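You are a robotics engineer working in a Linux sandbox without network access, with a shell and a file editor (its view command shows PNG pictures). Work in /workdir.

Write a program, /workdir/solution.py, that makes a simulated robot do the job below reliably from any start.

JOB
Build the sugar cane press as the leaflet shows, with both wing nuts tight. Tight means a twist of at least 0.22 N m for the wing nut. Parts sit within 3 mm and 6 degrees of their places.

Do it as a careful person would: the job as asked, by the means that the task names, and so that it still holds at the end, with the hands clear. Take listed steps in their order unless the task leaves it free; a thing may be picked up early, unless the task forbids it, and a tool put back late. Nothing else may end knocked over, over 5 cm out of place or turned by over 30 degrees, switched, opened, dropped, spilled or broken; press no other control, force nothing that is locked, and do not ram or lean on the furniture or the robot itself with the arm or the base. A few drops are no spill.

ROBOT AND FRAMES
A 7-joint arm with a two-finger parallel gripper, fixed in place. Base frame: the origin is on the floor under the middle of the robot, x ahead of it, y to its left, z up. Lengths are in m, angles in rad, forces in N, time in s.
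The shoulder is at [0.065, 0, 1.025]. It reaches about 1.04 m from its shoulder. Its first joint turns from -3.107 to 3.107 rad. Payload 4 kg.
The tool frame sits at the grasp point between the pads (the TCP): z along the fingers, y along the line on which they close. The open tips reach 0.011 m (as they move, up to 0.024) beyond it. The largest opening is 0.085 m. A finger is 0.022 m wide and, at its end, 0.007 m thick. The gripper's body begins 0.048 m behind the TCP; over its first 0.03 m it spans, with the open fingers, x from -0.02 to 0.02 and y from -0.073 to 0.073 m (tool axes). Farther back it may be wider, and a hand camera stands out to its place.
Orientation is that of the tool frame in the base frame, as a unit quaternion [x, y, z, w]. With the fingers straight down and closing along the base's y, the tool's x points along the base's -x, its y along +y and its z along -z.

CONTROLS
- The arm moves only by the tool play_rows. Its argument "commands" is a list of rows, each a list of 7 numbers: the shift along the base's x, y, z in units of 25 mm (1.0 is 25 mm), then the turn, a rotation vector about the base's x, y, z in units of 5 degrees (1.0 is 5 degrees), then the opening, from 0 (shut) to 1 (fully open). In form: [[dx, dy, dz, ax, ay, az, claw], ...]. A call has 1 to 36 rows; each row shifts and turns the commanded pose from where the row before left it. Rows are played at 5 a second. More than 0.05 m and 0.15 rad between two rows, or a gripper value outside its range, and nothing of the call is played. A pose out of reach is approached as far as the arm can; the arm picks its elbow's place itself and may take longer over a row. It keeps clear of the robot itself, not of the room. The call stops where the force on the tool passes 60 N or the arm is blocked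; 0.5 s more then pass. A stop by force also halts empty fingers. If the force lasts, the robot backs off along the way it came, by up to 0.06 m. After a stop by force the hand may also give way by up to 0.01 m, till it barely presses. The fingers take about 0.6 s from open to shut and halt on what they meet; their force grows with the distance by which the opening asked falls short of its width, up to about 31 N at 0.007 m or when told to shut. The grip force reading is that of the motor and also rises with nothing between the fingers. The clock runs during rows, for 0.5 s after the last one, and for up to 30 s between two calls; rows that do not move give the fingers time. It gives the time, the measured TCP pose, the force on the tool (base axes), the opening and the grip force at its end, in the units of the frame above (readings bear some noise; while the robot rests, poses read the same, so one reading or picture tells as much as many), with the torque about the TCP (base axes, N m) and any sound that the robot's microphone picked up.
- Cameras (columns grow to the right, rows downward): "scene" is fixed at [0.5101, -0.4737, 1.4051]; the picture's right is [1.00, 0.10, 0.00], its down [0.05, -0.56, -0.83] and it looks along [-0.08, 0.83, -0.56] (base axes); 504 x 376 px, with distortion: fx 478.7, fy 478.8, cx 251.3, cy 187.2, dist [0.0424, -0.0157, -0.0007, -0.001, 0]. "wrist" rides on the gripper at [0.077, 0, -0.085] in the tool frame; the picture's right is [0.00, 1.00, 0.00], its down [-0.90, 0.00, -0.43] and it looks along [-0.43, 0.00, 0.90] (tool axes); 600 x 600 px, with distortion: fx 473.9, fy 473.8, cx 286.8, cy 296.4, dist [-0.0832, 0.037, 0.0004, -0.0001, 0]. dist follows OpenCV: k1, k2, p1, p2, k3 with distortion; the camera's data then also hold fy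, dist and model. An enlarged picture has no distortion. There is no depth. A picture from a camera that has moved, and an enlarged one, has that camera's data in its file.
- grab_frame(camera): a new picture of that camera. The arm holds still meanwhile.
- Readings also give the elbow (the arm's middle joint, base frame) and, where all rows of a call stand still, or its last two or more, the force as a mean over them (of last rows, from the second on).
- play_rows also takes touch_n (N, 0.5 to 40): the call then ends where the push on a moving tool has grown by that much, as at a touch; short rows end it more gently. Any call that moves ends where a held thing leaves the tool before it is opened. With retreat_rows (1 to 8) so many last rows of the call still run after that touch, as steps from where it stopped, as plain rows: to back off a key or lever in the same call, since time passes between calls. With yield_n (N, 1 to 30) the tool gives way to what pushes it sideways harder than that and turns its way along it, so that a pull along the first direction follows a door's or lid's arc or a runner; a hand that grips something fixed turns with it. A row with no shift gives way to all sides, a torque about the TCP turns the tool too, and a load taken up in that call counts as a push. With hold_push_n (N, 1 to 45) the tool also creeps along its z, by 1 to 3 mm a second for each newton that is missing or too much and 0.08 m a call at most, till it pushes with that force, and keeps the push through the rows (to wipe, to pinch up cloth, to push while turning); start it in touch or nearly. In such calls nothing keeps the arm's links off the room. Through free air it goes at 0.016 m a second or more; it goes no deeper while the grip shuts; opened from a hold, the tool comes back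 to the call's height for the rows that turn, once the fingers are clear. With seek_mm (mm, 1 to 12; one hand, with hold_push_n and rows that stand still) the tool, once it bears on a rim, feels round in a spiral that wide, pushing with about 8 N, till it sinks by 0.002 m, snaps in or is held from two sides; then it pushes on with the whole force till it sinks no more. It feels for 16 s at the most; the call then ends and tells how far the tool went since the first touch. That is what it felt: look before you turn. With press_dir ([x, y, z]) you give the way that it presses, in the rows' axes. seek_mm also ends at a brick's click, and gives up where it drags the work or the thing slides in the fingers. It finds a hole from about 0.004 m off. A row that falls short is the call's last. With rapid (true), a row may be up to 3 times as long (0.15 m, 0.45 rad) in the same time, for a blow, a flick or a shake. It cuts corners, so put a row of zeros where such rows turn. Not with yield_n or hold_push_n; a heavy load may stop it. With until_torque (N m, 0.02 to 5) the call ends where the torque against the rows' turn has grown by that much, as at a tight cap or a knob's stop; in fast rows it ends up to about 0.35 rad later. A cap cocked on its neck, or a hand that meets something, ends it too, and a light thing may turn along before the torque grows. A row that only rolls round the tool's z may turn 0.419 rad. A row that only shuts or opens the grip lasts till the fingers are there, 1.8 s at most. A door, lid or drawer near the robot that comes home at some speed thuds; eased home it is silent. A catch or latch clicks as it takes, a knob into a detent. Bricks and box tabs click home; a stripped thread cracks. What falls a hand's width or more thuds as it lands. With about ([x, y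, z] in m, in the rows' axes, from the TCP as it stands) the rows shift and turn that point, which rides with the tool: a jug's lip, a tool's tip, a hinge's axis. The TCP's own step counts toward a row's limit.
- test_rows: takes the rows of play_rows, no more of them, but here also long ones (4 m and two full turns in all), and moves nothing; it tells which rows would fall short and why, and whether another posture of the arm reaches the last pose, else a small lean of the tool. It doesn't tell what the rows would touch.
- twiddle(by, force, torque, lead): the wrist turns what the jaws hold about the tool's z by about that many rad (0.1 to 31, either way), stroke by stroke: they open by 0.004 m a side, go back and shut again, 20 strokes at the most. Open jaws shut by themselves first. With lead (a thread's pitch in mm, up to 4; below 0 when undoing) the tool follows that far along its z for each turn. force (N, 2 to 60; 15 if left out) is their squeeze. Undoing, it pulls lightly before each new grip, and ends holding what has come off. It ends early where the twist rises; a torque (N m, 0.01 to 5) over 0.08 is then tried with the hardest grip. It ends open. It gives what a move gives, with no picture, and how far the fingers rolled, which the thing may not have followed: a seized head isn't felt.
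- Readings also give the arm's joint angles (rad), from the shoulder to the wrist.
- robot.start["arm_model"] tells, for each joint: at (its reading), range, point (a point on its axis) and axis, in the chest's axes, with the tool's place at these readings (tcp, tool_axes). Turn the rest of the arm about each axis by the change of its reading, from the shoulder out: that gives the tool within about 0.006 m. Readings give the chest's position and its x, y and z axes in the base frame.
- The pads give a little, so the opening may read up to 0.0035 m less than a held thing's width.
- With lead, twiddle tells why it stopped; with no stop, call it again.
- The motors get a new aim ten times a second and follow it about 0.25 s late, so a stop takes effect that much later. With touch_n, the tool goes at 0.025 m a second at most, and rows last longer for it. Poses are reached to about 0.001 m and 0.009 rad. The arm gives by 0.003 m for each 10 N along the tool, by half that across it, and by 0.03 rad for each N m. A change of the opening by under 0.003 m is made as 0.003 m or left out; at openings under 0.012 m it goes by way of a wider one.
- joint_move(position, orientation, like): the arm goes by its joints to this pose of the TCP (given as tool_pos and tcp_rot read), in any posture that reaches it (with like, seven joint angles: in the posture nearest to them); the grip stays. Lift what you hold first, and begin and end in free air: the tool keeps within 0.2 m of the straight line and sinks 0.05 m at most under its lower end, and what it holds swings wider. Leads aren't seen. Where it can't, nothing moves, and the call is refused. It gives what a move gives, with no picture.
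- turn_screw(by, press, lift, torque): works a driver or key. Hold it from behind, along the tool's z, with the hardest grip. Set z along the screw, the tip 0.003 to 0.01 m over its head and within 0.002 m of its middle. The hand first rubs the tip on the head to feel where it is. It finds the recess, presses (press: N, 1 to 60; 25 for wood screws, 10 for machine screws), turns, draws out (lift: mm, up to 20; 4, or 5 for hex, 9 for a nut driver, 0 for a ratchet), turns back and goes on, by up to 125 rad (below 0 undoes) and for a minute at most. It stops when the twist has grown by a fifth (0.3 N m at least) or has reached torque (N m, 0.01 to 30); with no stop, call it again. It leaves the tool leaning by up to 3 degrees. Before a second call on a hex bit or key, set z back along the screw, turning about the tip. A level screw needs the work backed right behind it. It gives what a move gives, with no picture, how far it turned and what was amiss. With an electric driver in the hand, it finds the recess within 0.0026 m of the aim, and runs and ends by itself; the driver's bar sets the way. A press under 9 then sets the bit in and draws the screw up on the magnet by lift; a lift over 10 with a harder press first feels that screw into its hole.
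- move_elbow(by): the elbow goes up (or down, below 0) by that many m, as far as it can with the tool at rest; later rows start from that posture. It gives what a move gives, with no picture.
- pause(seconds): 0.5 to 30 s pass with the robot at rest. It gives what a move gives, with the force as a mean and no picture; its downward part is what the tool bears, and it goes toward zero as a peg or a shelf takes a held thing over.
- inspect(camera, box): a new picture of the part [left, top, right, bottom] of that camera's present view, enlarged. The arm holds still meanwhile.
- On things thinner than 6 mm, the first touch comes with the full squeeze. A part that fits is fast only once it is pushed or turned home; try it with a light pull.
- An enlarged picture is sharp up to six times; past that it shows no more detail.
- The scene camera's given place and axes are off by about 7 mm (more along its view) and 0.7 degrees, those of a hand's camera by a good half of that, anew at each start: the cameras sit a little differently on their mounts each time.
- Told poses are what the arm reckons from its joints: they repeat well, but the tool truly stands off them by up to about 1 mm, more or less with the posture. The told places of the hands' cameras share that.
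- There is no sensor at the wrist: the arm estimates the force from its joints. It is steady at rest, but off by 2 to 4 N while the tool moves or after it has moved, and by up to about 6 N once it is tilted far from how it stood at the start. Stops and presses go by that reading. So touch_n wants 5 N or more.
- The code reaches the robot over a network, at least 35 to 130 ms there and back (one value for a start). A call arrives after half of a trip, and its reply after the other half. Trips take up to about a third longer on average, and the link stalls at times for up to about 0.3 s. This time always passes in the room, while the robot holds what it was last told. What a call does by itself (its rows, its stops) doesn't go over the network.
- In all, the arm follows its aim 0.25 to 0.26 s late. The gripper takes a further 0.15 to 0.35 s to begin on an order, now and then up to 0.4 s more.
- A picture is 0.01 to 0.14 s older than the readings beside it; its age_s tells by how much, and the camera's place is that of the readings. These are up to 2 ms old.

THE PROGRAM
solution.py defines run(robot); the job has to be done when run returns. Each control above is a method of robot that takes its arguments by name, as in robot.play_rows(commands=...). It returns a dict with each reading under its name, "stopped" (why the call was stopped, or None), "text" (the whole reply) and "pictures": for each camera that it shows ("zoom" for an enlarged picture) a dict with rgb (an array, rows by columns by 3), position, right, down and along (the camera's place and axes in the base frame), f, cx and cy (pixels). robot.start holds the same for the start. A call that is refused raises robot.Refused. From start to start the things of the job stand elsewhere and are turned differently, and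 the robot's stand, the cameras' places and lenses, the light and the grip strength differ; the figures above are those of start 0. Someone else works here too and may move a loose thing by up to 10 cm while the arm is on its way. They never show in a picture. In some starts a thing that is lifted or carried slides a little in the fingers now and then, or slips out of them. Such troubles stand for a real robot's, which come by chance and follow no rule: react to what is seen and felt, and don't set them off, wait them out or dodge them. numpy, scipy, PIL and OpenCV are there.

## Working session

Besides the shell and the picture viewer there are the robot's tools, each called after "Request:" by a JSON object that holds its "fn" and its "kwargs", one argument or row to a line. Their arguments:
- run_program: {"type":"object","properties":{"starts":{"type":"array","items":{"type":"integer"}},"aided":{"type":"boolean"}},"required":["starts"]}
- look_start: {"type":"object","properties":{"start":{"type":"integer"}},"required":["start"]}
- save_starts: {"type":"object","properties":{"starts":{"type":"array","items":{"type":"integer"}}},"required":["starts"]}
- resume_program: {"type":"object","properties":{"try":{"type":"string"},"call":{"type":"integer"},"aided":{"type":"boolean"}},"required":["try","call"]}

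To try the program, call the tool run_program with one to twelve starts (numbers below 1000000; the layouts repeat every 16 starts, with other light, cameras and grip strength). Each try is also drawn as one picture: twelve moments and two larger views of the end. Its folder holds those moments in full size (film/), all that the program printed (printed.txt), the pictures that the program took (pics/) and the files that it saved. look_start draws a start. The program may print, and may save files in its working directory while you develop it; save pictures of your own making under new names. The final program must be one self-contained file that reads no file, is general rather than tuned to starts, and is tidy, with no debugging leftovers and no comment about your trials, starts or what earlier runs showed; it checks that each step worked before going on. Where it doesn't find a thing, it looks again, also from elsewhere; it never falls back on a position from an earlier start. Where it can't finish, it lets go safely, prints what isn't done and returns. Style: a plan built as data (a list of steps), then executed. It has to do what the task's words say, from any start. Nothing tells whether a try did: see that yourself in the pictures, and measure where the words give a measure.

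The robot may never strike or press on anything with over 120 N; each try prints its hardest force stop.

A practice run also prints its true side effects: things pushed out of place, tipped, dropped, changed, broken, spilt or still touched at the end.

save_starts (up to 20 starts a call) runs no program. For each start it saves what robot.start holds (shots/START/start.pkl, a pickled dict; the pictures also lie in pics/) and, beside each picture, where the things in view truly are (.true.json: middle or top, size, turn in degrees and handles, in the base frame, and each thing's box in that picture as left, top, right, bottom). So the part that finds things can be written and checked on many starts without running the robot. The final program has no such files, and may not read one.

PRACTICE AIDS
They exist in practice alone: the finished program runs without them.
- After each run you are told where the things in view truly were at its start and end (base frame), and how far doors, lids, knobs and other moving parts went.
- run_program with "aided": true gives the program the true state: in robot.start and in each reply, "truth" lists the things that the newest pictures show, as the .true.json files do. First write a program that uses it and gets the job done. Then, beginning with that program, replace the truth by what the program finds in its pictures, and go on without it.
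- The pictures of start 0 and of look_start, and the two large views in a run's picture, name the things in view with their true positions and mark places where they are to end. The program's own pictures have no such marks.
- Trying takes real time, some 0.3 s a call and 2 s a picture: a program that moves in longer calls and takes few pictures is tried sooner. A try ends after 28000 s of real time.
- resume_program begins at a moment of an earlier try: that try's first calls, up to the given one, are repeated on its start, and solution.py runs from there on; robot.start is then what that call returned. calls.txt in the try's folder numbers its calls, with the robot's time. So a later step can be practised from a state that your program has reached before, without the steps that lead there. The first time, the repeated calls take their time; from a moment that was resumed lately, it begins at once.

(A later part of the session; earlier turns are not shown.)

```bash
cd /workdir && cat src/60_scout.py
```

```text
# ---------------------------------------------------------------- finding things
USUAL_TABLE_HEIGHT = 0.75


def sample(image, pixels):
    """The picture's values at these pixels, zero outside it."""
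    flat = np.clip(pixels, -9, 9999).astype(np.float32).reshape(-1, pixels.shape[-2], 2)
    return cv2.remap(image.astype(np.float32), flat, None, cv2.INTER_LINEAR).reshape(pixels.shape[:-1])


def straightened(picture):
    K = np.array([[picture["f"], 0, picture["cx"]], [0, picture["f"], picture["cy"]], [0, 0, 1]])
    return View(dict(picture, rgb=cv2.undistort(picture["rgb"], K, np.array(picture["dist"]))), Camera())


def find_board(views, height=USUAL_TABLE_HEIGHT):
    """The rectangle of the board's size, within reach, that holds the most green; None if it holds little."""
    cell, best = 0.0065, (0.0, None)
    size = np.round((SHAPES["board"].high - SHAPES["board"].low)[:2] / cell).astype(int)
    line = np.arange(-1.1, 1.1, cell)
    grid = np.stack([*np.meshgrid(line, line), np.full((len(line), len(line)), height)], -1)
    green = np.max([sample(np.isin(v.colours, (GREEN, GREENISH)), v.project(grid)) for v in views], 0)
    for yaw in np.arange(0, 180, 1.0) * DEG:
        share = cv2.blur(sample(green, ((grid @ rz(yaw).T)[..., :2] - line[0]) / cell), tuple(size.tolist()))
        at = np.unravel_index(share.argmax(), share.shape)
        if share[at] > best[0]:
            best = share[at], pose(rz(yaw) @ grid[at], rz(yaw + np.pi * (grid[at][1] < 0)))
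    return fit(Thing("board", best[1]), views, (12, 8, 5), sure=RESTING) if best[0] > 0.4 else None


def find_leaflet(board, views):
    """The bright sheet that leans behind the board; None if there is none."""
    sheet = SHAPES["leaflet"].solids[0]
    rim = along_loop(sheet.loops[0], 0.035)[0]
    inward = 0.013 * unit(sheet.loops[0].mean(0) - rim)
    rings = [apply(sheet.frame, np.c_[rim + side * inward, np.zeros(len(rim))]) for side in (1, -1)]
    places = np.stack(np.meshgrid(np.arange(-0.6, 0.6, 0.014), np.arange(0.15, 0.45, 0.012), -BOARD_THICKNESS), -1)
    places, bright, best = places.reshape(-1, 1, 3), [chroma(v.rgb)[2] for v in views], (0.12, None)
    for yaw in np.arange(-30, 31, 4) * DEG:
        marks = 0
        for view, image in zip(views, bright):
            inner, outer = (view.project(apply(board.T, places + ring @ rz(yaw).T)) for ring in rings)
            step = np.clip(sample(image, inner) - sample(image, outer), -0.2, 0.5)
            marks = marks + (step * view.shows(outer) * sample(view.colours == GREY, inner)).mean(1)
        if marks.max() > best[0]:
            best = marks.max(), board.T @ pose(places[marks.argmax(), 0], rz(yaw))
    return None if best[1] is None else fit(Thing("leaflet", best[1]), views, (16, 10), sure=RESTING)


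def find_table_edge(board, views):
    """How far in front of the board's middle the table ends."""
    reach = np.arange(0.185, 0.45, 0.002)
    grid = apply(board.T, np.stack(np.meshgrid(np.linspace(-0.4, 0.4, 40), -reach, -BOARD_THICKNESS), -1)[:, :, 0])
    wood = np.sum([sample(v.colours == WOOD, v.project(grid)).sum(1) for v in views], 0)
    return reach[np.argmax(np.r_[wood[:-1] < 0.5 * wood[:5].max(), True])]


# For each kind: its colours, the main one first, and how it may lie, as (tilts, count of yaws, spins) in degrees.
COLOURS = {"base": (RED, GREY), "plate": (RED,), "bar": (RED, WOOD), "bush": (BRASS,), "gear": (GREY,),
           "roller": (GREY, GREENISH), "nut": (GREY, GREENISH)}
STEADY_TILTS = {"bush": (0, 68, 90, 180), "roller": (0, 90), "gear": (0, 180), "nut": (0, 90, 125), "bar": (0, 90)}
STANCES = {
    "base": [((0,), 60, (0,))],
    "plate": [((0,), 60, (0,))],
    "bar": [((0, 90), 60, (0,))],
    "bush": [((0, 180), 1, (0,)), ((25, 45, 68, 90, 115, 150), 18, (0,))],
    "roller": [((0,), 1, (0, 30, 60)), ((15, 30, 45, 60, 75, 90, 105), 40, (0,))],
    "gear": [((0,), 1, (0, 6, 11, 17)), ((15, 28, 45, 65), 15, (0, 7.5, 15))],
    "nut": [((0, 180), 1, range(0, 180, 12)), ((25, 50, 72, 90, 110, 130), 24, (0, 22, -22, 55, -55, 90))],
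}


@lru_cache(None)
def stances(kind):
    """The rotations in which such a thing is looked for, and the height of its middle in each."""
    shape = SHAPES[kind]
    turns = np.array([rz(2 * np.pi * k / yaws) @ rx(tilt * DEG) @ rz(spin * DEG) for tilts, yaws, spins in STANCES[kind]
                      for tilt in tilts for k in range(yaws) for spin in spins])
    return turns, ((shape.middle - shape.points) @ turns[:, 2].T).max(0)


@lru_cache(None)
def sketch(kind, side):
    """Some edges that such a thing shows to that side, measured from its middle."""
    shape = SHAPES[kind]
    eye = shape.middle + 0.4 * unit(np.array(side, float))
    p, t = shape.lines(eye)
    shown = np.flatnonzero(~shape.hides(p, eye) & (np.abs((t * unit(p - eye)).sum(1)) < 0.9))
    shown = shown[np.linspace(0, len(shown) - 1, 110).astype(int)]
    return p[shown] - shape.middle, t[shown]


def guesses(view, kind, pixel, ground, count):
    """The poses near that pixel in which the picture's edges look most like such a thing."""
    shape, window, bins = SHAPES[kind], 13, 8
    gx, gy, shrink = view.slopes(shape.radius / 20 / view.pixel_size(view.on_plane(pixel, ground + 0.02)))
    angles = np.arange(bins) * np.pi / bins
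    maps = np.array([edge_strength(gx, gy, np.cos(a), np.sin(a))[0] for a in angles])
    tinted = cv2.warpAffine(np.isin(view.colours, COLOURS[kind]).astype(np.float32), np.eye(2, 3) / shrink, gx.shape[1::-1])
    maps = (maps - 0.5 * maps.mean(0) + 0.3) * cv2.dilate(cv2.blur(tinted, (2, 2)), np.ones((3, 3)))
    pad, side = 4 * window, 2 * window + 1
    tiles = np.lib.stride_tricks.sliding_window_view(np.pad(maps, [(0, 0), (pad, pad), (pad, pad)]), (side, side), (1, 2))
    found = []
    for R, height in zip(*stances(kind)):
        middle = view.on_plane(pixel, ground + height)
        p, t = sketch(kind, tuple(np.round(5 * unit(view.eye - middle) @ R).astype(int)))
        at, normal = view.normals(middle + p @ R.T, t @ R.T)
        x, y = np.clip(np.round(at / shrink).astype(int) + pad - window, 0, np.array(tiles.shape[2:0:-1]) - 1).T
        marks = tiles[np.round(np.arctan2(normal[:, 1], normal[:, 0]) * bins / np.pi).astype(int) % bins, y, x].mean(0)
        shift = (np.array(np.unravel_index(marks.argmax(), marks.shape))[::-1] - window) * shrink
        found.append((marks.max(), pose(view.on_plane(pixel + shift, ground + height) - R @ shape.middle, R)))
    found.sort(key=lambda guess: -guess[0])
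    chosen = []
    for _, T in found[:12 * count]:
        if len(chosen) < count and all(norm(rotvec(T @ inv(other))) > 20 * DEG for other in chosen):
            chosen.append(T)
    return chosen


def filling(view, thing, others):
    """How well its colour fills the thing's outline and stays out of a band round it, and the share of it in sight."""
    at = view.project(thing.points)
    cell = thing.shape.radius / 24 / view.pixel_size(thing.middle)
    grid = np.stack(np.meshgrid(*[np.arange(a - 4 * cell, b + 4 * cell, cell)[:150] for a, b in zip(at.min(0), at.max(0))]), -1)
    pixels, low = grid.reshape(-1, 2), thing.middle[2] - thing.shape.radius
    own = view.covered(pixels, [thing], low).reshape(grid.shape[:2]).astype(np.uint8)
    band = cv2.dilate(own, np.ones((7, 7))) > cv2.dilate(own, np.ones((3, 3)))
    own, band, shown = own.ravel() > 0, band.ravel(), view.shows(pixels)
    blockers = [t for t in [view.hand, *others] if t is not None]
    alike = [t for t in others if COLOURS[thing.kind][0] in COLOURS.get(t.kind, ())]
    seen = own & shown & ~view.covered(pixels, blockers, thing.middle[2])
    band &= shown & ~view.covered(pixels, blockers[:1] + alike, low)
    if not seen.any():
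        return 0.0, 0.0
    colour = view.colours[tuple(np.clip(pixels.astype(int)[:, ::-1], 0, np.array(view.colours.shape) - 1).T)]
    spilt = (colour[band] == COLOURS[thing.kind][0]).sum() / max(band.sum(), 1)
    return np.isin(colour[seen], COLOURS[thing.kind]).mean() - 0.6 * spilt, seen.sum() / own.sum()


def likeness(view, thing, others=()):
    """From 0 to 1: how well the picture bears out a fitted thing, by its edges and its colour."""
    fill, shown = filling(view, thing, others)
    return thing.score * max(fill, 0.01) * min(1, shown / 0.6)


def search(views, kind, pixel, ground, others, also=()):
    """The best pose for such a thing near that pixel of the first view; its merit is 0.3 or more if it is real."""
    r = SHAPES[kind].radius / MM
    sure = FREE if len(views) > 1 else LEVEL if r > 80 else SINGLE_VIEW
    found = [fit(Thing(kind, T), views, (r / 5, r / 10), others, sure)
             for T in [*also, *guesses(views[0], kind, pixel, ground, 7)]]
    found = sorted(found, key=lambda thing: -thing.score)[:3]
    for thing in found:
        fit(thing, views, (min(r / 10, 4), min(r / 16, 2)), others, sure)
        steady = min(abs(tilt_of(thing.T) / DEG - tilt) for tilt in STEADY_TILTS.get(kind, (0,))) < 7
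        edge_on = kind == "gear" and abs(unit(views[0].eye - thing.middle) @ thing.T[:3, 2]) < 0.4
        thing.merit = likeness(views[0], thing, others) * (0 if edge_on else 1 if steady else 0.8)
    return max(found, key=lambda thing: thing.merit)


def aimed(arm, point, direction, distance, heading):
    """The tool's pose from which the hand camera sees the point along about that direction."""
    level, eye = rz(heading) @ DOWN, point - distance * direction
    for _ in range(5):
        R = swing(level @ arm.mount[:3, 2], unit(point - eye)) @ level
        T = arm.within_reach(pose(eye - R @ arm.mount[:3, 3], R))
        eye = (T @ arm.mount)[:3, 3]
    return T


def vantage(arm, bench, point, direction, distance):
    """The handiest pose for looking at the point along that direction, or None."""
    direction, options = unit(np.array(direction, float)), []
    for heading in np.arange(0, 360, 20) * DEG:
        T = aimed(arm, point, direction, distance, heading)
        if arm.reaches(T):
            q, astray = arm.joints(T), norm((T @ arm.mount)[:3, 3] - point + distance * direction)
            options.append((20 * astray + 0.25 * abs(q[6] - arm.q[6]) + 0.1 * q[6] ** 2 + (q[5] - 1.1) ** 2
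                            + tilt_of(T @ pose(R=DOWN)) ** 2, T))
    options.sort(key=lambda option: option[0])
    return next((T for _, T in options if bench.hand_room(T, OPEN) > 0.02), None)


def sharpen(thing, views, others):
    """Fits the thing closely in each of the turns in which it looks nearly the same, and keeps the best."""
    r, best = thing.shape.radius / MM, []
    for turn in LOOKALIKES.get(thing.kind, (0,)):
        best.append(fit(Thing(thing.kind, thing.T @ pose(R=rz(turn * DEG))), views, (min(r / 10, 3), 1.2), others))
    best = max(best, key=lambda option: option.score)
    flip = pose(UP * 2 * thing.shape.middle[2], ry(np.pi)) if thing.kind in ("gear", "plate") and best.T[2, 2] < 0 else pose()
    thing.T, thing.score = best.T @ flip, best.score


REAL, CERTAIN = 0.22, 0.32
LOOKALIKES = {"gear": (0, 22.5, 45, 67.5), "plate": (0, 180), "base": (0, 180), "roller": (0, 30, 60)}
BASE_FEET = 0.0055
# Where to look for parts: a point on the board and the slant of the line of sight, both in the board's axes.
STATIONS = [((-0.36, 0.03), (0, 0.2)), ((0, 0.03), (0, 0.2)), ((0.36, 0.03), (0, 0.2)), ((0.3, 0.03), (0.5, 0.1)),
            ((0.03, 0.03), (-0.5, 0.15)), ((-0.3, 0.03), (-0.4, 0.1))]
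FURTHER_STATIONS = [((x, y), (slant * side, 0.25)) for y, slant in ((-0.16, 0.55), (0.14, 0.3)) for side in (1, -1)
                    for x in (-0.48 * side, -0.22 * side, 0.05 * side, 0.32 * side)]


class Scout:
    """Keeps the bench up to date from the hand camera's pictures."""

    def __init__(self, arm):
        self.arm, self.bench, self.phantoms = arm, None, []

    @property
    def base(self):
        return self.bench.built[0]

    def go(self, T):
        """Takes the empty hand to a pose, righting the elbow on the way whenever it has drifted aside."""
        arm, way = self.arm, route(self.arm, self.bench, T)
        for i in range(0, len(way), 12):
            if arm.follow(*way[i:i + 12]):
                raise Trouble("the hand was stopped on its way")
            drifted = abs(arm.q[2]) > 0.35 or arm.q[2] > 0.15 and max(arm.q[0], arm.joints(T)[0]) > MAST[0][1]
            if drifted and self.bench.hand_room(arm.T, OPEN, 0.07) > 0.06:
                arm.jump(arm.T)

    def visit(self, stations):
        """Goes to each of the stations that can be reached."""
        for at, slant in stations:
            board = self.bench.board.T
            T = vantage(self.arm, self.bench, apply(board, [*at, 0]), board[:3, :3] @ [*slant, -1], 0.47)
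            if T is not None:
                far = abs(wrap(self.arm.joints(T)[0] - self.arm.q[0])) > 0.7 and self.arm.T[2, 3] > self.bench.top + 0.34
                if not (far and self.arm.jump(T)):
                    self.go(T)
                yield

    def find_bench(self):
        """Finds the board and the leaflet roughly, with the scene camera or else with the hand's."""
        arm = self.arm
        T = turned(arm.T, rz(min(MAST[0][0] - arm.joints(arm.T)[0], 0)), arm.shoulder)
        arm.jump(shifted(T, UP * (USUAL_TABLE_HEIGHT + 0.37 - T[2, 3])))
        views = [straightened(arm.robot.start["pictures"]["scene"])]
        board = find_board(views)
        for azimuth in np.array([60, 20, -20, -60]) * DEG if board is None else ():
            if arm.jump(tool_pose(arm.shoulder + rz(azimuth) @ [0.45, 0, 0.2], azimuth + np.pi / 2)):
                views.append(arm.look())
                board = find_board(views[1:])
        if board is None:
            raise Trouble("the board is not in sight")
        self.bench = Bench(board)
        self.bench.fixed += filter(None, [find_leaflet(board, views)])
        return views[0]

    def circle_base(self):
        """Pictures of the base from five sides."""
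        arm, middle = self.arm, self.base.middle
        azimuth = np.arctan2(*(middle - arm.shoulder)[1::-1])
        for heading, pitch, side in ((50, -20, 1), (110, 10, -1), (180, 35, 1), (250, 10, 1), (310, -20, -1)):
            R = rz(azimuth + heading * DEG) @ ry(pitch * DEG) @ DOWN
            T = arm.within_reach(pose(middle + R @ ([0, side * 0.06, 0] - apply(arm.mount, [0, 0, 0.32])), R))
            if self.bench.hand_room(T, OPEN) > 0.01:
                self.go(T)
                yield arm.look(middle, 0.15)

    def get_bearings(self):
        """Finds the base, learns from it how the hand camera sits, and then places the board and the leaflet well."""
        scene, views, arm = self.find_bench(), [], self.arm
        for _ in self.visit(STATIONS + FURTHER_STATIONS):
            if not views:
                arm.camera.balance(arm.look())
            views.append(self.scan((RED,)))
            if self.bench.built and len(views) > 2:
                break
        else:
            raise Trouble("the base is not in sight")
        base = self.base
        calibrate(arm.camera, base, list(self.circle_base()))
        board = find_board(views, base.T[2, 3] - BASE_FEET) or self.bench.board
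        leaflet = find_leaflet(board, views + [scene])
        self.bench = Bench(board)
        self.bench.fixed += filter(None, [leaflet])
        self.bench.built, self.bench.front = [base], find_table_edge(board, views)

    def carry_press(self, T):
        change = T @ inv(self.base.T)
        for thing in self.bench.built:
            thing.T = change @ thing.T

    def track_base(self, view, held=()):
        """Moves the press to where the picture shows it, if that is close by; tells whether it is."""
        seen = fit(Thing("base", self.base.T), [view], (4, 2, 0.8), [*held, *self.bench.around(self.base)], RESTING)
        if seen.score > 0.4:
            self.carry_press(seen.T)
        return seen.score > 0.4

    def refind_base(self, view, held=()):
        """Looks for the press farther from where it stood."""
        was = self.base.T
        found = search([view], "base", view.project(self.base.middle), was[2, 3], list(held))
        self.carry_press(pose([*found.T[:2, 3], was[2, 3]], rz(yaw_of(was) + wrap(yaw_of(found.T) - yaw_of(was), np.pi))))
        if not self.track_base(view, held):
            self.carry_press(was)

    def watch_base(self, view):
        """Checks that the press still stands where it did, if the picture has it well in sight."""
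        base, others = self.base, self.bench.around(self.base)
        if view.shows(view.project(base.points)).mean() > 0.6 and filling(view, base, [])[1] > 0.5:
            seen = fit(Thing("base", base.T), [view], (4, 2), others, RESTING)
            if seen.score < 0.3 or norm(seen.middle - base.middle) > 3 * MM:
                self.refind_base(view)

    def look_down_at(self, point):
        T = vantage(self.arm, self.bench, point, [*(0.2 * unit((point - self.arm.shoulder)[:2])), -1], 0.36)
        if T is not None:
            self.go(T)
            self.scan()

    def survey(self, wanted):
        """Looks over the table, from more places if not all the wanted kinds turn up."""
        for n, _ in enumerate(self.visit(STATIONS + FURTHER_STATIONS)):
            self.scan()
            if n > 1:
                for doubtful in [t for t in self.bench.loose if t.merit < CERTAIN]:
                    with suppress(Trouble):
                        self.study(doubtful)
                if not Counter(wanted) - Counter(t.kind for t in self.bench.loose if t.merit >= CERTAIN):
                    break

    def close_in(self, thing):
        """Brings the camera to where it has a clear, near view of the thing."""
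        arm, options, others = self.arm, [], self.bench.around(thing)
        distance, points = 0.22 + 0.8 * thing.shape.radius, thing.points[::7]
        for azimuth in np.arange(0, 360, 45) * DEG:
            T = vantage(arm, self.bench, thing.middle, rz(azimuth) @ [0.45, 0, -1], distance)
            if T is not None:
                eye = (T @ arm.mount)[:3, 3]
                hidden = np.any([np.zeros(len(points))] + [t.hides(points, eye) for t in others], 0).mean()
                astray, q7 = abs(norm(eye - thing.middle) - distance), arm.joints(T)[6]
                options.append((5 * hidden + 10 * astray + 0.1 * abs(q7 - arm.q[6]) + tilt_of(T @ pose(R=DOWN)), azimuth, T))
        if not options:
            raise Trouble(f"there is no way to look at the {thing.kind}")
        self.go(min(options)[2])

    def look_closely(self, thing):
        """Enlarged pictures of the thing from either side of where the hand is."""
        arm, start, views = self.arm, self.arm.T, []
        for side in (-1, 1):
            shifts = (arm.within_reach(shifted(start, start[:3, 1] * side * d)) for d in (0.075, 0.05, 0.025))
            self.go(next((T for T in shifts if self.bench.hand_room(T, OPEN) > 0.015), start))
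            views.append(arm.look(thing.middle, 1.3 * thing.shape.radius + 0.008))
        return views

    def study(self, part):
        """Finds out exactly how a loose part lies; returns it, or what has been found in its place."""
        bench, middle, kind = self.bench, part.middle, part.kind
        self.close_in(part)
        self.scan()
        part = min((t for t in bench.loose if t.kind == kind), key=lambda t: norm(t.middle - middle), default=None)
        if part is None or norm(part.middle - middle) > 0.03:
            raise Trouble(f"the {kind} is not where it was seen")
        views, others = self.look_closely(part), bench.around(part)
        found = search(views, kind, views[0].project(part.middle), part.points[:, 2].min(), others, [part.T])
        sharpen(found, views, others)
        if found.merit < 0.8 * REAL or found.score < CERTAIN:
            bench.loose.remove(part)
            self.phantoms.append(middle)
            raise Trouble(f"what looked like a {kind} is none")
        part.T, part.score, part.merit = found.T, found.score, max(found.merit, CERTAIN)
        self.settle(part, part.middle + UP, 2.5 * MM)
        return part

    def ground_at(self, view, pixel):
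        """The height of whatever fixed or built thing lies behind this pixel."""
        ray = view.on_plane(pixel, self.bench.top + np.arange(40, -1, -1)[:, None] * 0.004)
        hit = np.min([t.distance(ray) for t in [self.bench.board] + self.bench.built], 0) < 2 * MM
        return ray[hit.argmax(), 2] if hit.any() else self.bench.top - BOARD_THICKNESS

    def settle(self, thing, eye, most):
        """Slides a thing along the line from the eye till it rests on the board or table, if it is that near to it."""
        points = thing.points
        on_board = self.bench.board.distance(points * [1, 1, 0] + UP * self.bench.board.middle[2]) < -0.5 * MM
        above = (points[:, 2] - self.bench.top + BOARD_THICKNESS * ~on_board).min()
        if -BOARD_THICKNESS - 2 * MM < above < most and thing.shape.radius < 0.08:
            ray = thing.middle - eye
            thing.T = shifted(thing.T, -ray * above / ray[2])

    def unexplained(self, view, colour):
        """Where on the table the picture, at half its size, has that colour and no known thing to account for it."""
        colours, bench = view.colours[::2, ::2], self.bench
        pixels = 2 * np.stack(np.meshgrid(*map(np.arange, colours.shape[::-1])), -1)
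        table = bench.top - BOARD_THICKNESS
        x, y, _ = np.moveaxis(apply(inv(bench.board.T), view.on_plane(pixels, table)), -1, 0)
        mask = (colours == colour) & (np.abs(x) < 0.75) & (y < 0.5) & (y > (4 if colour == GREY else -40) * MM - bench.front)
        if colour == GREY:
            top = cv2.morphologyEx(np.isin(colours, (GREEN, WOOD)).astype(np.uint8), cv2.MORPH_OPEN, np.ones((5, 5)))
            if top.any():
                cv2.fillConvexPoly(top, cv2.convexHull(cv2.findNonZero(top)), 1)
            mask &= cv2.erode(top, np.ones((3, 3))) > 0
        left = mask.astype(np.uint8)
        for things, margin in (([t for t in bench.things if colour in COLOURS.get(t.kind, ())], 3),
                               ([view.hand] + [t for t in bench.fixed if t.kind == "leaflet"], 11)):
            known = np.zeros(mask.shape, np.uint8)
            known[mask] = view.covered(pixels[mask], things, table - MM)
            left[cv2.dilate(known, np.ones((margin, margin))) > 0] = 0
        return left

    def identify(self, view, pixel, kinds):
        """The thing of one of these kinds that lies at this pixel, or None."""
        ground, found = self.ground_at(view, pixel), []
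        for kind in kinds:
            radius = SHAPES[kind].radius
            at = view.on_plane(pixel, ground + min(radius / 2, 0.03))
            close = view if radius > 0.08 else self.arm.look(at, 1.7 * radius)
            others = [t for t in self.bench.things if t is not self.bench.board and norm(t.middle - at) < t.shape.radius + 0.1]
            thing = search([close], kind, close.project(at), ground, others)
            self.settle(thing, close.eye, BOARD_THICKNESS + 2 * MM)
            twins = [t for t in others if t.kind in COLOURS and t.distance(thing.points).min() < -4 * MM]
            doubted = any(norm(thing.middle - place) < 0.02 for place in self.phantoms)
            if thing.merit > (CERTAIN if doubted else REAL) and not twins:
                found.append(thing)
                if thing.merit > 2 * REAL:
                    break
        return max(found, key=lambda thing: thing.merit, default=None)

    def kinds_for(self, colour, area):
        """What a patch of that colour and area (mm^2) could be, the likeliest first."""
        if colour == RED:
            known = {t.kind for t in self.bench.things}
            kinds = ("base", "plate") if area > 12000 else ("plate", "bar", "base") if area > 5000 else ("bar", "plate")
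            return [kind for kind in kinds if kind not in known and area > 1200]
        if colour == BRASS:
            return ["bush"] if area > 120 else []
        return ["gear", "roller"] if area > 1100 else ["nut", "gear", "roller"] if area > 500 else ["nut"] * int(area > 60)

    def still_there(self, thing):
        view, others = self.arm.look(thing.middle, 1.7 * thing.shape.radius), self.bench.around(thing)
        seen = fit(Thing(thing.kind, thing.T), [view], (4, 2), others, STEADY)
        return seen.score * filling(view, seen, others)[0] > 0.7 * REAL and norm(seen.middle - thing.middle) < 5 * MM

    def scan(self, colours=(RED, BRASS, GREY)):
        """Forgets loose things that are no longer where they were, and adds those that are new in sight."""
        view, bench = self.arm.look(), self.bench
        if bench.built and len(colours) > 1:
            self.watch_base(view)
        for thing in list(bench.loose):
            if view.shows(view.project(thing.middle)):
                fill, shown = filling(view, thing, bench.around(thing))
                if shown > 0.5 and fill < 0.6 and not self.still_there(thing):
                    bench.loose.remove(thing)
        for colour in colours:
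            tried, mask = np.zeros(view.colours[::2, ::2].shape, np.uint8), self.unexplained(view, colour)
            for _ in range(25):
                blobs = cv2.morphologyEx(mask * (1 - tried), cv2.MORPH_OPEN, np.ones((2, 2)))
                blobs = cv2.morphologyEx(blobs, cv2.MORPH_CLOSE, np.ones((3, 3)))
                count, labels, stats, middles = cv2.connectedComponentsWithStats(blobs)
                if count == 1:
                    break
                k = 1 + stats[1:, 4].argmax()
                cell = 2 * view.pixel_size(view.on_plane(2 * middles[k], bench.top)) / MM
                spots = np.argwhere(labels == k)[:, ::-1]
                span = {RED: 150, BRASS: 18, GREY: 35}[colour] / cell
                for _ in range(6):
                    centre = spots[norm(spots - middles[k], axis=1).argmin()]
                    middles[k] = spots[norm(spots - centre, axis=1) < span].mean(0)
                kinds = self.kinds_for(colour, stats[k, 4] * cell ** 2)
                thing = self.identify(view, 2 * middles[k], kinds)
                if thing:
                    (bench.built if thing.kind == "base" else bench.loose).append(thing)
                    mask = self.unexplained(view, colour)
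                else:
                    tried[tuple(spots[norm(spots - middles[k], axis=1) < 1.3 * span].T[::-1])] = 1
        return view
```

```bash
cd /workdir && cat src/70_handler.py src/80_builder.py
```

```text
# ---------------------------------------------------------------- taking and putting down
class Handler:
    """Takes loose parts, carries them and puts them down."""

    def __init__(self, arm, scout):
        self.arm, self.scout = arm, scout
        self.held, self.width, self.doubts = None, 0.0, []

    @property
    def bench(self):
        return self.scout.bench

    @property
    def load(self):
        """The held part where it is now."""
        return Thing(self.held.kind, self.arm.T @ self.held.T)

    @property
    def grip(self):
        return Grip(inv(self.held.T), self.width)

    def check_hold(self):
        if self.held and abs(self.arm.gap - self.width + 1 * MM) > 4 * MM:
            kind, self.held = self.held.kind, None
            raise Trouble(f"the {kind} is not in the fingers")

    def move(self, *poses, **options):
        stopped = self.arm.follow(*poses, **options)
        self.check_hold()
        if stopped and "touch_n" not in options:
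            raise Trouble("the hand was stopped on its way")

    def travel(self, T):
        load = self.held.points[::3] if self.held else np.zeros((0, 3))
        self.move(*route(self.arm, self.bench, T, load))

    def tool_at(self, S, rise):
        """The tool's pose that holds the part that far above pose S."""
        S = shifted(S, UP * rise)
        return self.arm.leaning(S @ self.grip.T, S[:3, 3], 0.0)

    def picture(self, thing):
        return self.arm.look(thing.middle, 1.25 * thing.shape.radius + 0.005)

    def sight_load(self):
        """Sees how the part sits in the fingers: as before, slid down or swung about the pads. Tells whether it has moved."""
        T, load = self.arm.T, self.load
        view, pads = self.picture(load), apply(T, UP * (fingertip(self.width) - 7 * MM))
        options = [fit(self.load, [view], (2, 1.2, 0.8), sure=HELD)]
        for angle in np.arange(-72, 73, 12) * DEG if norm(load.middle - pads) > 0.02 and load.kind == "roller" else (0,):
            swung = Thing(load.kind, turned(load.T, rot(T[:3, 1] * angle), pads))
            slips = [turn * np.r_[np.cross(axis, swung.middle - pads), axis] for turn, axis in zip((0.03, 0.15, 0.03), T[:3, :3].T)]
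            slips.append(np.r_[way_out(T), 0, 0, 0] * 3 * MM * (load.kind != "bar"))
            options.append(fit(swung, [view], (6, 3, 1.5, 0.8), sure=HELD, slips=slips))
        seen = max(options, key=lambda thing: likeness(view, thing) * (1.12 if thing is options[0] else 1))
        self.held.T = inv(T) @ seen.T
        return norm(seen.points - load.points, axis=1).max() > 8 * MM

    def lift_clear(self):
        """Lifts the held part off whatever of the press reaches into it."""
        load, press = self.load, np.concatenate([t.points for t in self.bench.built])
        flat = apply(inv(load.T), press)[:, :2]
        within = ((flat > load.shape.low[:2]) & (flat < load.shape.high[:2])).all(1)
        rise = press[within, 2].max(initial=0) + 0.008 - load.points[:, 2].min()
        if rise > 0 and tilt_of(load.T) < 20 * DEG:
            self.move(self.tool_at(load.T, rise), step=0.006)

    def pick(self, part, grip):
        arm, bench = self.arm, self.bench
        arm.asked_gap = grip.opening
        T = part.T @ grip.T
        out = way_out(T)
        self.travel(arm.within_reach(shifted(T, out * 0.035)))
        seen = fit(Thing(part.kind, part.T), [self.picture(part)], (4, 2, 1.2), bench.around(part), STEADY)
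        if seen.score < 0.5 * part.score or norm(seen.middle - part.middle) > 4 * MM:
            raise Trouble(f"the {part.kind} is not where it was seen")
        pads = apply(T, UP * fingertip(grip.width))
        shift = apply(seen.T @ inv(part.T), pads) - pads
        T, part.T = shifted(T, shift), shifted(part.T, shift)
        self.move(arm.within_reach(shifted(T, out * 0.014)), step=0.012)
        self.move(T, step=0.003, touch_n=8)
        if norm(arm.T[:3, 3] - T[:3, 3]) > 3 * MM:
            raise Trouble(f"the fingers met something beside the {part.kind}")
        bench.loose.remove(part)
        if bench.hand_room(shifted(T, -out * 0.8 * MM), grip.width) < 0:
            growth = (fingertip(grip.width) - fingertip(grip.opening)) * -T[2, 2]
            self.move(shifted(T, -out * (growth + 3 * MM)), step=0.001, touch_n=6)
            self.move(shifted(arm.T, out * (growth + 0.3 * MM)))
        arm.grip(0)
        centred = shifted(part.T, T[:3, 1] * (T[:3, 1] @ (arm.T - T)[:3, 3]))
        self.held, self.width = Thing(part.kind, inv(arm.T) @ centred), grip.width
        self.check_hold()
        self.move(arm.within_reach(shifted(arm.T, out * 0.012)), step=0.006)
        self.move(arm.within_reach(shifted(arm.T, out * 0.024)), step=0.012)
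        lever = norm((part.middle - pads)[:2])
        if lever > 0.025:
            self.move(*column(arm, arm.T, arm.T[2, 3] + 1.6 * lever), step=0.01)
        self.sight_load()
        self.lift_clear()

    def draw_off(self):
        arm = self.arm
        self.move(arm.within_reach(shifted(arm.T, way_out(arm.T) * 0.012)), step=0.006)
        self.move(arm.within_reach(shifted(arm.T, way_out(arm.T) * 0.035)), step=0.018)

    def release(self):
        arm, self.held = self.arm, None
        if way_from_under(arm.T).any():
            arm.grip(self.width + 4 * MM)
            self.move(shifted(arm.T, way_from_under(arm.T) + UP * 1.5 * MM), step=0.002)
        else:
            arm.grip(self.width + 2 * PLAYS[-1])
        self.draw_off()

    def put_down(self, *ups):
        """Puts the held part on a free place of the board, with the first of these sides up for which there is one."""
        arm, bench, kind = self.arm, self.bench, self.held.kind
        for _ in range(3):
            spots = free_spots(arm, bench, self.load.middle)
            P = next((P for up in ups if (P := resting(arm, bench, kind, self.grip, up, spots)) is not None), None)
            if P is None:
                raise Trouble(f"there is no place to put the {kind} down")
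            self.travel(arm.within_reach(shifted(P @ self.grip.T, UP * 0.025)))
            if not self.sight_load():
                break
        self.move(self.tool_at(P, 8 * MM), step=0.01)
        self.move(self.tool_at(P, -3 * MM), step=0.0015, touch_n=6)
        self.release()
        part = Thing(kind, pose([*P[:2, 3], bench.top], rz(yaw_of(P))) if tilt_of(P) < 45 * DEG else P)
        bench.loose.append(part)
        return part

    def set_aside(self):
        """Puts the held part down upright, or else in any way in which it can rest."""
        self.lift_clear()
        self.sight_load()
        self.put_down(*(up for _, up in sorted(rests(self.held.kind, self.grip.T), key=lambda rest: rest[0])),
                      -self.grip.T[:3, 2])

    def choose(self, kind):
        """The loose part of this kind that lies on the press, or else the one that looks the easiest to take."""
        def bother(part):
            doubts = sum(norm(part.middle - place) < 0.02 for place in self.doubts)
            on_press = part.points[:, 2].min() > self.bench.top + 6 * MM and self.scout.base.distance(part.points).min() < 0.1
            return (2 * doubts + tilt_of(part.T) + norm(part.middle - self.scout.base.middle)
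                    + 2 * (part.merit < CERTAIN) - 4 * on_press)
        return min((t for t in self.bench.loose if t.kind == kind), key=bother, default=None)

    def fetch(self, kind, seat):
        """Ends holding a part of this kind in a grip that suits the seat, having regripped it as often as need be."""
        part = self.choose(kind)
        if part is None:
            raise Trouble(f"no {kind} is in sight")
        for _ in range(6):
            self.arm.asked_gap = OPEN
            self.doubts.append(part.middle)
            part = self.scout.study(part)
            plan = plan_taking(self.arm, self.bench, part, seat)
            if plan is None:
                raise Trouble(f"there is no way to take the {kind}")
            grip, up = plan
            self.pick(part, grip)
            self.doubts.pop()
            if up is None:
                return
            part = self.put_down(up)
        raise Trouble(f"the {kind} won't stand upright")


# ---------------------------------------------------------------- building
class Step(NamedTuple):
    """One thing to do; lengths in mm and turns in degrees, in the base's frame."""
    name: str
    action: str
    kind: str
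    at: tuple
    height: float
    entry: float = 0.0  # how far above its seat the part first meets the press
    turn: float = 0.0
    guide: str = ""     # the kind of the part that it goes onto, if it is aimed at that


SPINDLES = (("back", KING, 0), ("left", LEFT, 11.25), ("right", RIGHT, 11.25))
POSTS = tuple(zip(("left", "right"), STUDS))
PLAN = [
    *(Step(f"fit the lower {side} bush", "slide", "bush", at, 17, 11.6) for side, at, _ in SPINDLES),
    *(Step(f"fit the {side} roller", "slide", "roller", at, 18.6, 18, turn) for side, at, turn in SPINDLES),
    Step("fit the top plate", "slide", "plate", (0, 0), 99.5, 47.6),
    *(Step(f"fit the upper {side} bush", "slide", "bush", at, 99.9, 46.7, guide="roller") for side, at, _ in SPINDLES),
    *(Step(f"put on the {side} wing nut", "slide", "nut", at, 118.2, 7.5) for side, at in POSTS),
    *(Step(f"tighten the {side} wing nut", "tighten", "nut", at, 111.5) for side, at in POSTS),
    *(Step(f"fit the {side} gear", "key", "gear", at, 119.5, 27.1, turn, "roller") for side, at, turn in SPINDLES),
    Step("fit the turning bar", "key", "bar", KING, 131.5, 15, guide="gear"),
]
ATTEMPTS = 8
HOME = 4.5 * MM
PITCH = 1.25 * MM
WINGS = SITES["nut"][0]
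ANY_TURN = {"nut": range(0, 180, 15), "roller": (0, 30, 60)}


def alike(seat, T, folds):
    """Of the seat's alike turns, the one nearest to pose T."""
    turn = yaw_of(inv(seat) @ T)
    return seat @ pose(R=rz(turn - wrap(turn, 2 * np.pi / folds) if folds else turn))


class Builder(Handler):
    """Fits parts to the press."""

    def seat(self, step):
        return self.scout.base.T @ pose(np.array([*step.at, step.height]) * MM, rz(step.turn * DEG))

    def built(self, kind, at):
        place = apply(self.scout.base.T, np.array([*at, 0]) * MM)
        return min((t for t in self.bench.built if t.kind == kind), key=lambda t: norm((t.middle - place)[:2]))

    def sight_base(self):
        """Sees where the press stands, past the held part; looks again from higher up if it has been moved."""
        arm, scout = self.arm, self.scout
        if not scout.track_base(arm.look(scout.base.middle, 0.1), [self.load]):
            self.move(*column(arm, arm.T, arm.T[2, 3] + 0.15))
            scout.refind_base(arm.look(), [self.load])
            raise Trouble("the press is not where it was seen")

    def sight_built(self, thing, height, radius):
        view = self.arm.look(apply(thing.T, UP * height), radius)
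        return fit(thing, [view], (2, 1, 0.5), [self.load] + self.bench.around(thing), RESTING)

    def hover(self, step, rise):
        """Holds the part that far over its seat and looks at both; returns the seat."""
        S = seating(self.arm, self.bench, step.kind, shifted(self.seat(step), UP * 1.5 * MM), self.grip)
        if S is None:
            raise Trouble(f"the {step.kind} sits badly in the fingers")
        T = shifted(S @ self.grip.T, UP * rise)
        self.travel(self.arm.within_reach(shifted(T, T[:3, 1] * 0.025 * (step.kind == "bar"))))
        self.sight_load()
        self.sight_base()
        return alike(self.seat(step), S, self.held.shape.folds)

    def aim(self, step):
        """Brings the part over its seat; returns the pose to lower it to."""
        low = step.entry * MM + 0.055
        high = max(t.points[:, 2].max() for t in self.bench.built) + 0.03 - self.seat(step)[2, 3]
        if high > low + 0.02:
            self.hover(step, high)
        S = self.hover(step, low)
        if step.guide:
            guide = self.built(step.guide, step.at)
            self.sight_built(guide, guide.shape.high[2] - 0.012, 0.03)
            S[:2, 3] = guide.T[:2, 3]
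            if step.action == "key":
                S = turned(S, rz(wrap(yaw_of(guide.T) - yaw_of(S), np.pi / 2)), S[:3, 3])
        return S

    def height_over(self, S):
        return self.load.T[2, 3] - S[2, 3]

    def lower(self, S, rise):
        """Lowers the part gently to that far above pose S, or till it bears on something."""
        self.move(self.tool_at(S, rise), step=0.002, touch_n=9)

    def feel_in(self, S, depth):
        """Lowers the part to that far above pose S, feeling round wherever it bears on a rim; tells whether it got there."""
        for _ in range(4):
            self.lower(S, depth or -3 * MM)
            height = self.height_over(S)
            if height < depth + HOME:
                return True
            self.arm.seek()
            self.check_hold()
            if self.height_over(S) > height - 1.5 * MM:
                return False
            S[:2, 3] = self.load.T[:2, 3]
            if self.height_over(S) < depth + HOME:
                return True
        return False

    def enter(self, step, depth):
        """Gets the part in, to that far above its seat, aiming anew if need be; returns the seat as felt."""
        for twist in (0, 4, -4) if step.action == "key" else (0, 0):
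            S = self.aim(step) @ pose(R=rz(twist * DEG))
            self.move(self.tool_at(S, step.entry * MM + 0.010), step=0.025)
            if self.feel_in(S, depth):
                return S
            self.lift_clear()
        raise Trouble(f"the {step.kind} does not go in")

    def mesh(self, step, S, engaged):
        """Turns a gear or the bar on its square to where it belongs, and lowers it."""
        self.move(self.tool_at(S, engaged), step=0.004)
        S = turned(S, rz(wrap(yaw_of(self.seat(step)) - yaw_of(S), np.pi / 2)), S[:3, 3])
        for twist in np.array([0, 2, -2, 4, -4, 7, -7, 10, -10]) * DEG if step.kind == "gear" else (0, 0):
            tried = turned(S, rz(twist), S[:3, 3])
            self.move(self.tool_at(tried, engaged), step=0.004, turn=0.05)
            self.lower(tried, -3 * MM)
            if self.height_over(S) < HOME:
                return
        raise Trouble(f"the {step.kind} does not go down")

    def seen_in_place(self, step, turn):
        """The step's part, turned by about that much, if a look shows it in its place; else None."""
        seat = self.seat(step)
        parts = [Thing(step.kind, pose(seat[:3, 3], rz(turn + more * DEG))) for more in ANY_TURN.get(step.kind, (0,))]
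        view, others = self.picture(parts[0]), [t for t in self.bench.around(parts[0]) if t in self.bench.built]
        part = max((fit(t, [view], (3, 1.5, 0.8), others, SEATED) for t in parts), key=lambda t: t.score)
        askew = abs(yaw_of(inv(alike(seat, part.T, 2)) @ part.T)) * (step.kind == "bar")
        in_place = norm((part.T - seat)[:3, 3]) < 3 * MM and askew < 4.5 * DEG
        return part if in_place and part.score * filling(view, part, others)[0] > 1.3 * REAL else None

    def let_go(self, step):
        """Lets go of the part and counts it as built if it is seen in its place."""
        turn = yaw_of(self.load.T)
        self.release()
        part = self.seen_in_place(step, turn)
        if part is None:
            raise Trouble(f"the {step.kind} is not seen in its place")
        self.bench.built.append(part)

    def slide(self, step):
        self.fetch(step.kind, self.seat(step))
        self.enter(step, 0)
        self.let_go(step)

    def key(self, step):
        self.fetch(step.kind, self.seat(step))
        engaged = (step.entry - 11) * MM
        self.mesh(step, self.enter(step, engaged), engaged)
        self.let_go(step)

    def sight_nut(self, nut):
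        """Sees how high a nut stands on its stud, and which way its wings point."""
        view, others = self.picture(nut), self.bench.around(nut)
        options = [Thing("nut", nut.T @ pose(UP * rise * MM, rz(turn * DEG))) for rise in (0, 3) for turn in ANY_TURN["nut"]]
        seen = max((fit(t, [view], (2, 1), others, ON_STUD) for t in options), key=lambda t: t.score)
        if seen.score < 1.5 * REAL:
            raise Trouble("the nut is not seen on its stud")
        nut.T = pose(seen.T[:3, 3], rz(yaw_of(seen.T)))

    def astride(self, nut):
        """The tool's pose at a nut's wings that leaves the last joint the most room for turning it."""
        middle = apply(nut.T, np.array(WINGS.middle) * MM)
        at = middle + UP * (fingertip(WINGS.span[0] * MM) - WINGS.depth * MM)
        poses = [self.arm.leaning(tool_pose(at, yaw_of(nut.T) + side * np.pi / 2), middle, 0.0) for side in (1, -1)]
        return min(poses, key=lambda T: abs(self.arm.joints(T)[6] - 0.8))

    def stroke(self, nut, most, step):
        """Pinches a nut's wings and turns it on; tells whether it bound. Ends open."""
        arm, width, T = self.arm, WINGS.span[0] * MM, self.astride(nut)
        turn = wrap(yaw_of(inv(arm.T) @ T) - arm.joints(arm.T)[6] + arm.joints(T)[6]) + arm.joints(arm.T)[6] - arm.joints(T)[6]
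        arm.roll(turn, 0.4)
        self.move(T, step=0.005)
        arm.grip(width - 8 * MM)
        before, gap = arm.T, arm.gap
        if abs(gap - width) > 3 * MM:
            raise Trouble("the nut's wings are not between the fingers")
        turn = min(most, max(arm.q[6] + 2.0, 1.0))
        bound = arm.roll(turn, step, **({"until_torque": 0.4} if step > 0.1 else {})) or arm.gap < gap - 0.8 * MM
        turn = wrap(yaw_of(inv(before) @ arm.T) - turn / 2) + turn / 2
        arm.grip(width + 9 * MM)
        nut.T = nut.T @ pose(-UP * PITCH * turn / (2 * np.pi), rz(-turn))
        return bool(bound)

    def tighten(self, step):
        """Turns a nut down till it binds, and on slowly till the pads slip on its wings, which takes about 0.4 N m."""
        arm, nut, seat = self.arm, self.built("nut", step.at), self.seat(step)
        arm.asked_gap = WINGS.span[0] * MM + 9 * MM
        self.travel(arm.within_reach(shifted(self.astride(nut), UP * 0.035)))
        self.scout.track_base(arm.look(self.scout.base.middle, 0.1))
        self.sight_nut(nut)
        self.move(self.astride(nut), step=0.003, touch_n=8)
        bound = False
        for _ in range(30):
            firming, bound = bound, self.stroke(nut, *((0.5, 0.025) if bound else (np.pi, 0.3)))
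            nut.T[2, 3] = max(nut.T[2, 3], seat[2, 3])
            if bound:
                self.sight_nut(nut)
                if firming and nut.T[2, 3] < seat[2, 3] + 1.5 * MM:
                    return self.draw_off()
        raise Trouble("the nut does not come tight")

    def free_hand(self):
        """Puts down what the hand holds, opens it and draws it off."""
        if self.held:
            self.set_aside()
        else:
            self.arm.grip(max(self.arm.gap + 8 * MM, self.width + 2 * PLAYS[-1]))
            self.draw_off()

    def recover(self, step, wanted):
        """Frees the hand and looks at everything anew; tells whether the step's part has come to its place after all."""
        arm, scout, place = self.arm, self.scout, self.arm.T[:3, 3] * [1, 1, 0] + UP * self.bench.top
        self.free_hand()
        arm.asked_gap = OPEN
        if step.action == "tighten":
            return False
        part = Thing(step.kind, self.seat(step))
        scout.close_in(part)
        scout.watch_base(arm.look())
        part = self.seen_in_place(step, yaw_of((self.built(step.guide, step.at) if step.guide else part).T))
        if part is not None:
            self.bench.built.append(part)
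            self.bench.loose = [t for t in self.bench.loose if t.kind != part.kind or norm(t.middle - part.middle) > 0.015]
            return True
        scout.look_down_at(place)
        scout.survey(wanted)
        return False

    def carry_out(self, step, wanted):
        """Does one step, trying again after each mishap; tells whether it is done."""
        for attempt in range(ATTEMPTS):
            try:
                if not (attempt and self.recover(step, wanted)):
                    getattr(self, step.action)(step)
                return True
            except Trouble as trouble:
                print(f"To {step.name}: {trouble}.")
        return False

    def stand_back(self):
        arm = self.arm
        if self.held or arm.asked_gap == 0:
            self.free_hand()
        arm.follow(*column(arm, arm.T, max(arm.T[2, 3] + 0.01, self.bench.top + 0.32)))


def kinds_needed(steps):
    return [step.kind for step in steps if step.action != "tighten"]


def run(robot):
    arm, todo = Arm(robot), list(PLAN)
    scout = Scout(arm)
    builder = Builder(arm, scout)
    try:
        scout.get_bearings()
        scout.survey(kinds_needed(todo))
        while todo and builder.carry_out(todo[0], kinds_needed(todo)):
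            todo.pop(0)
        builder.stand_back()
    except Trouble as trouble:
        print(f"Stopping: {trouble}.")
    print("Not done: " + "; ".join(step.name for step in todo) + "." if todo else "The press is built.")
```

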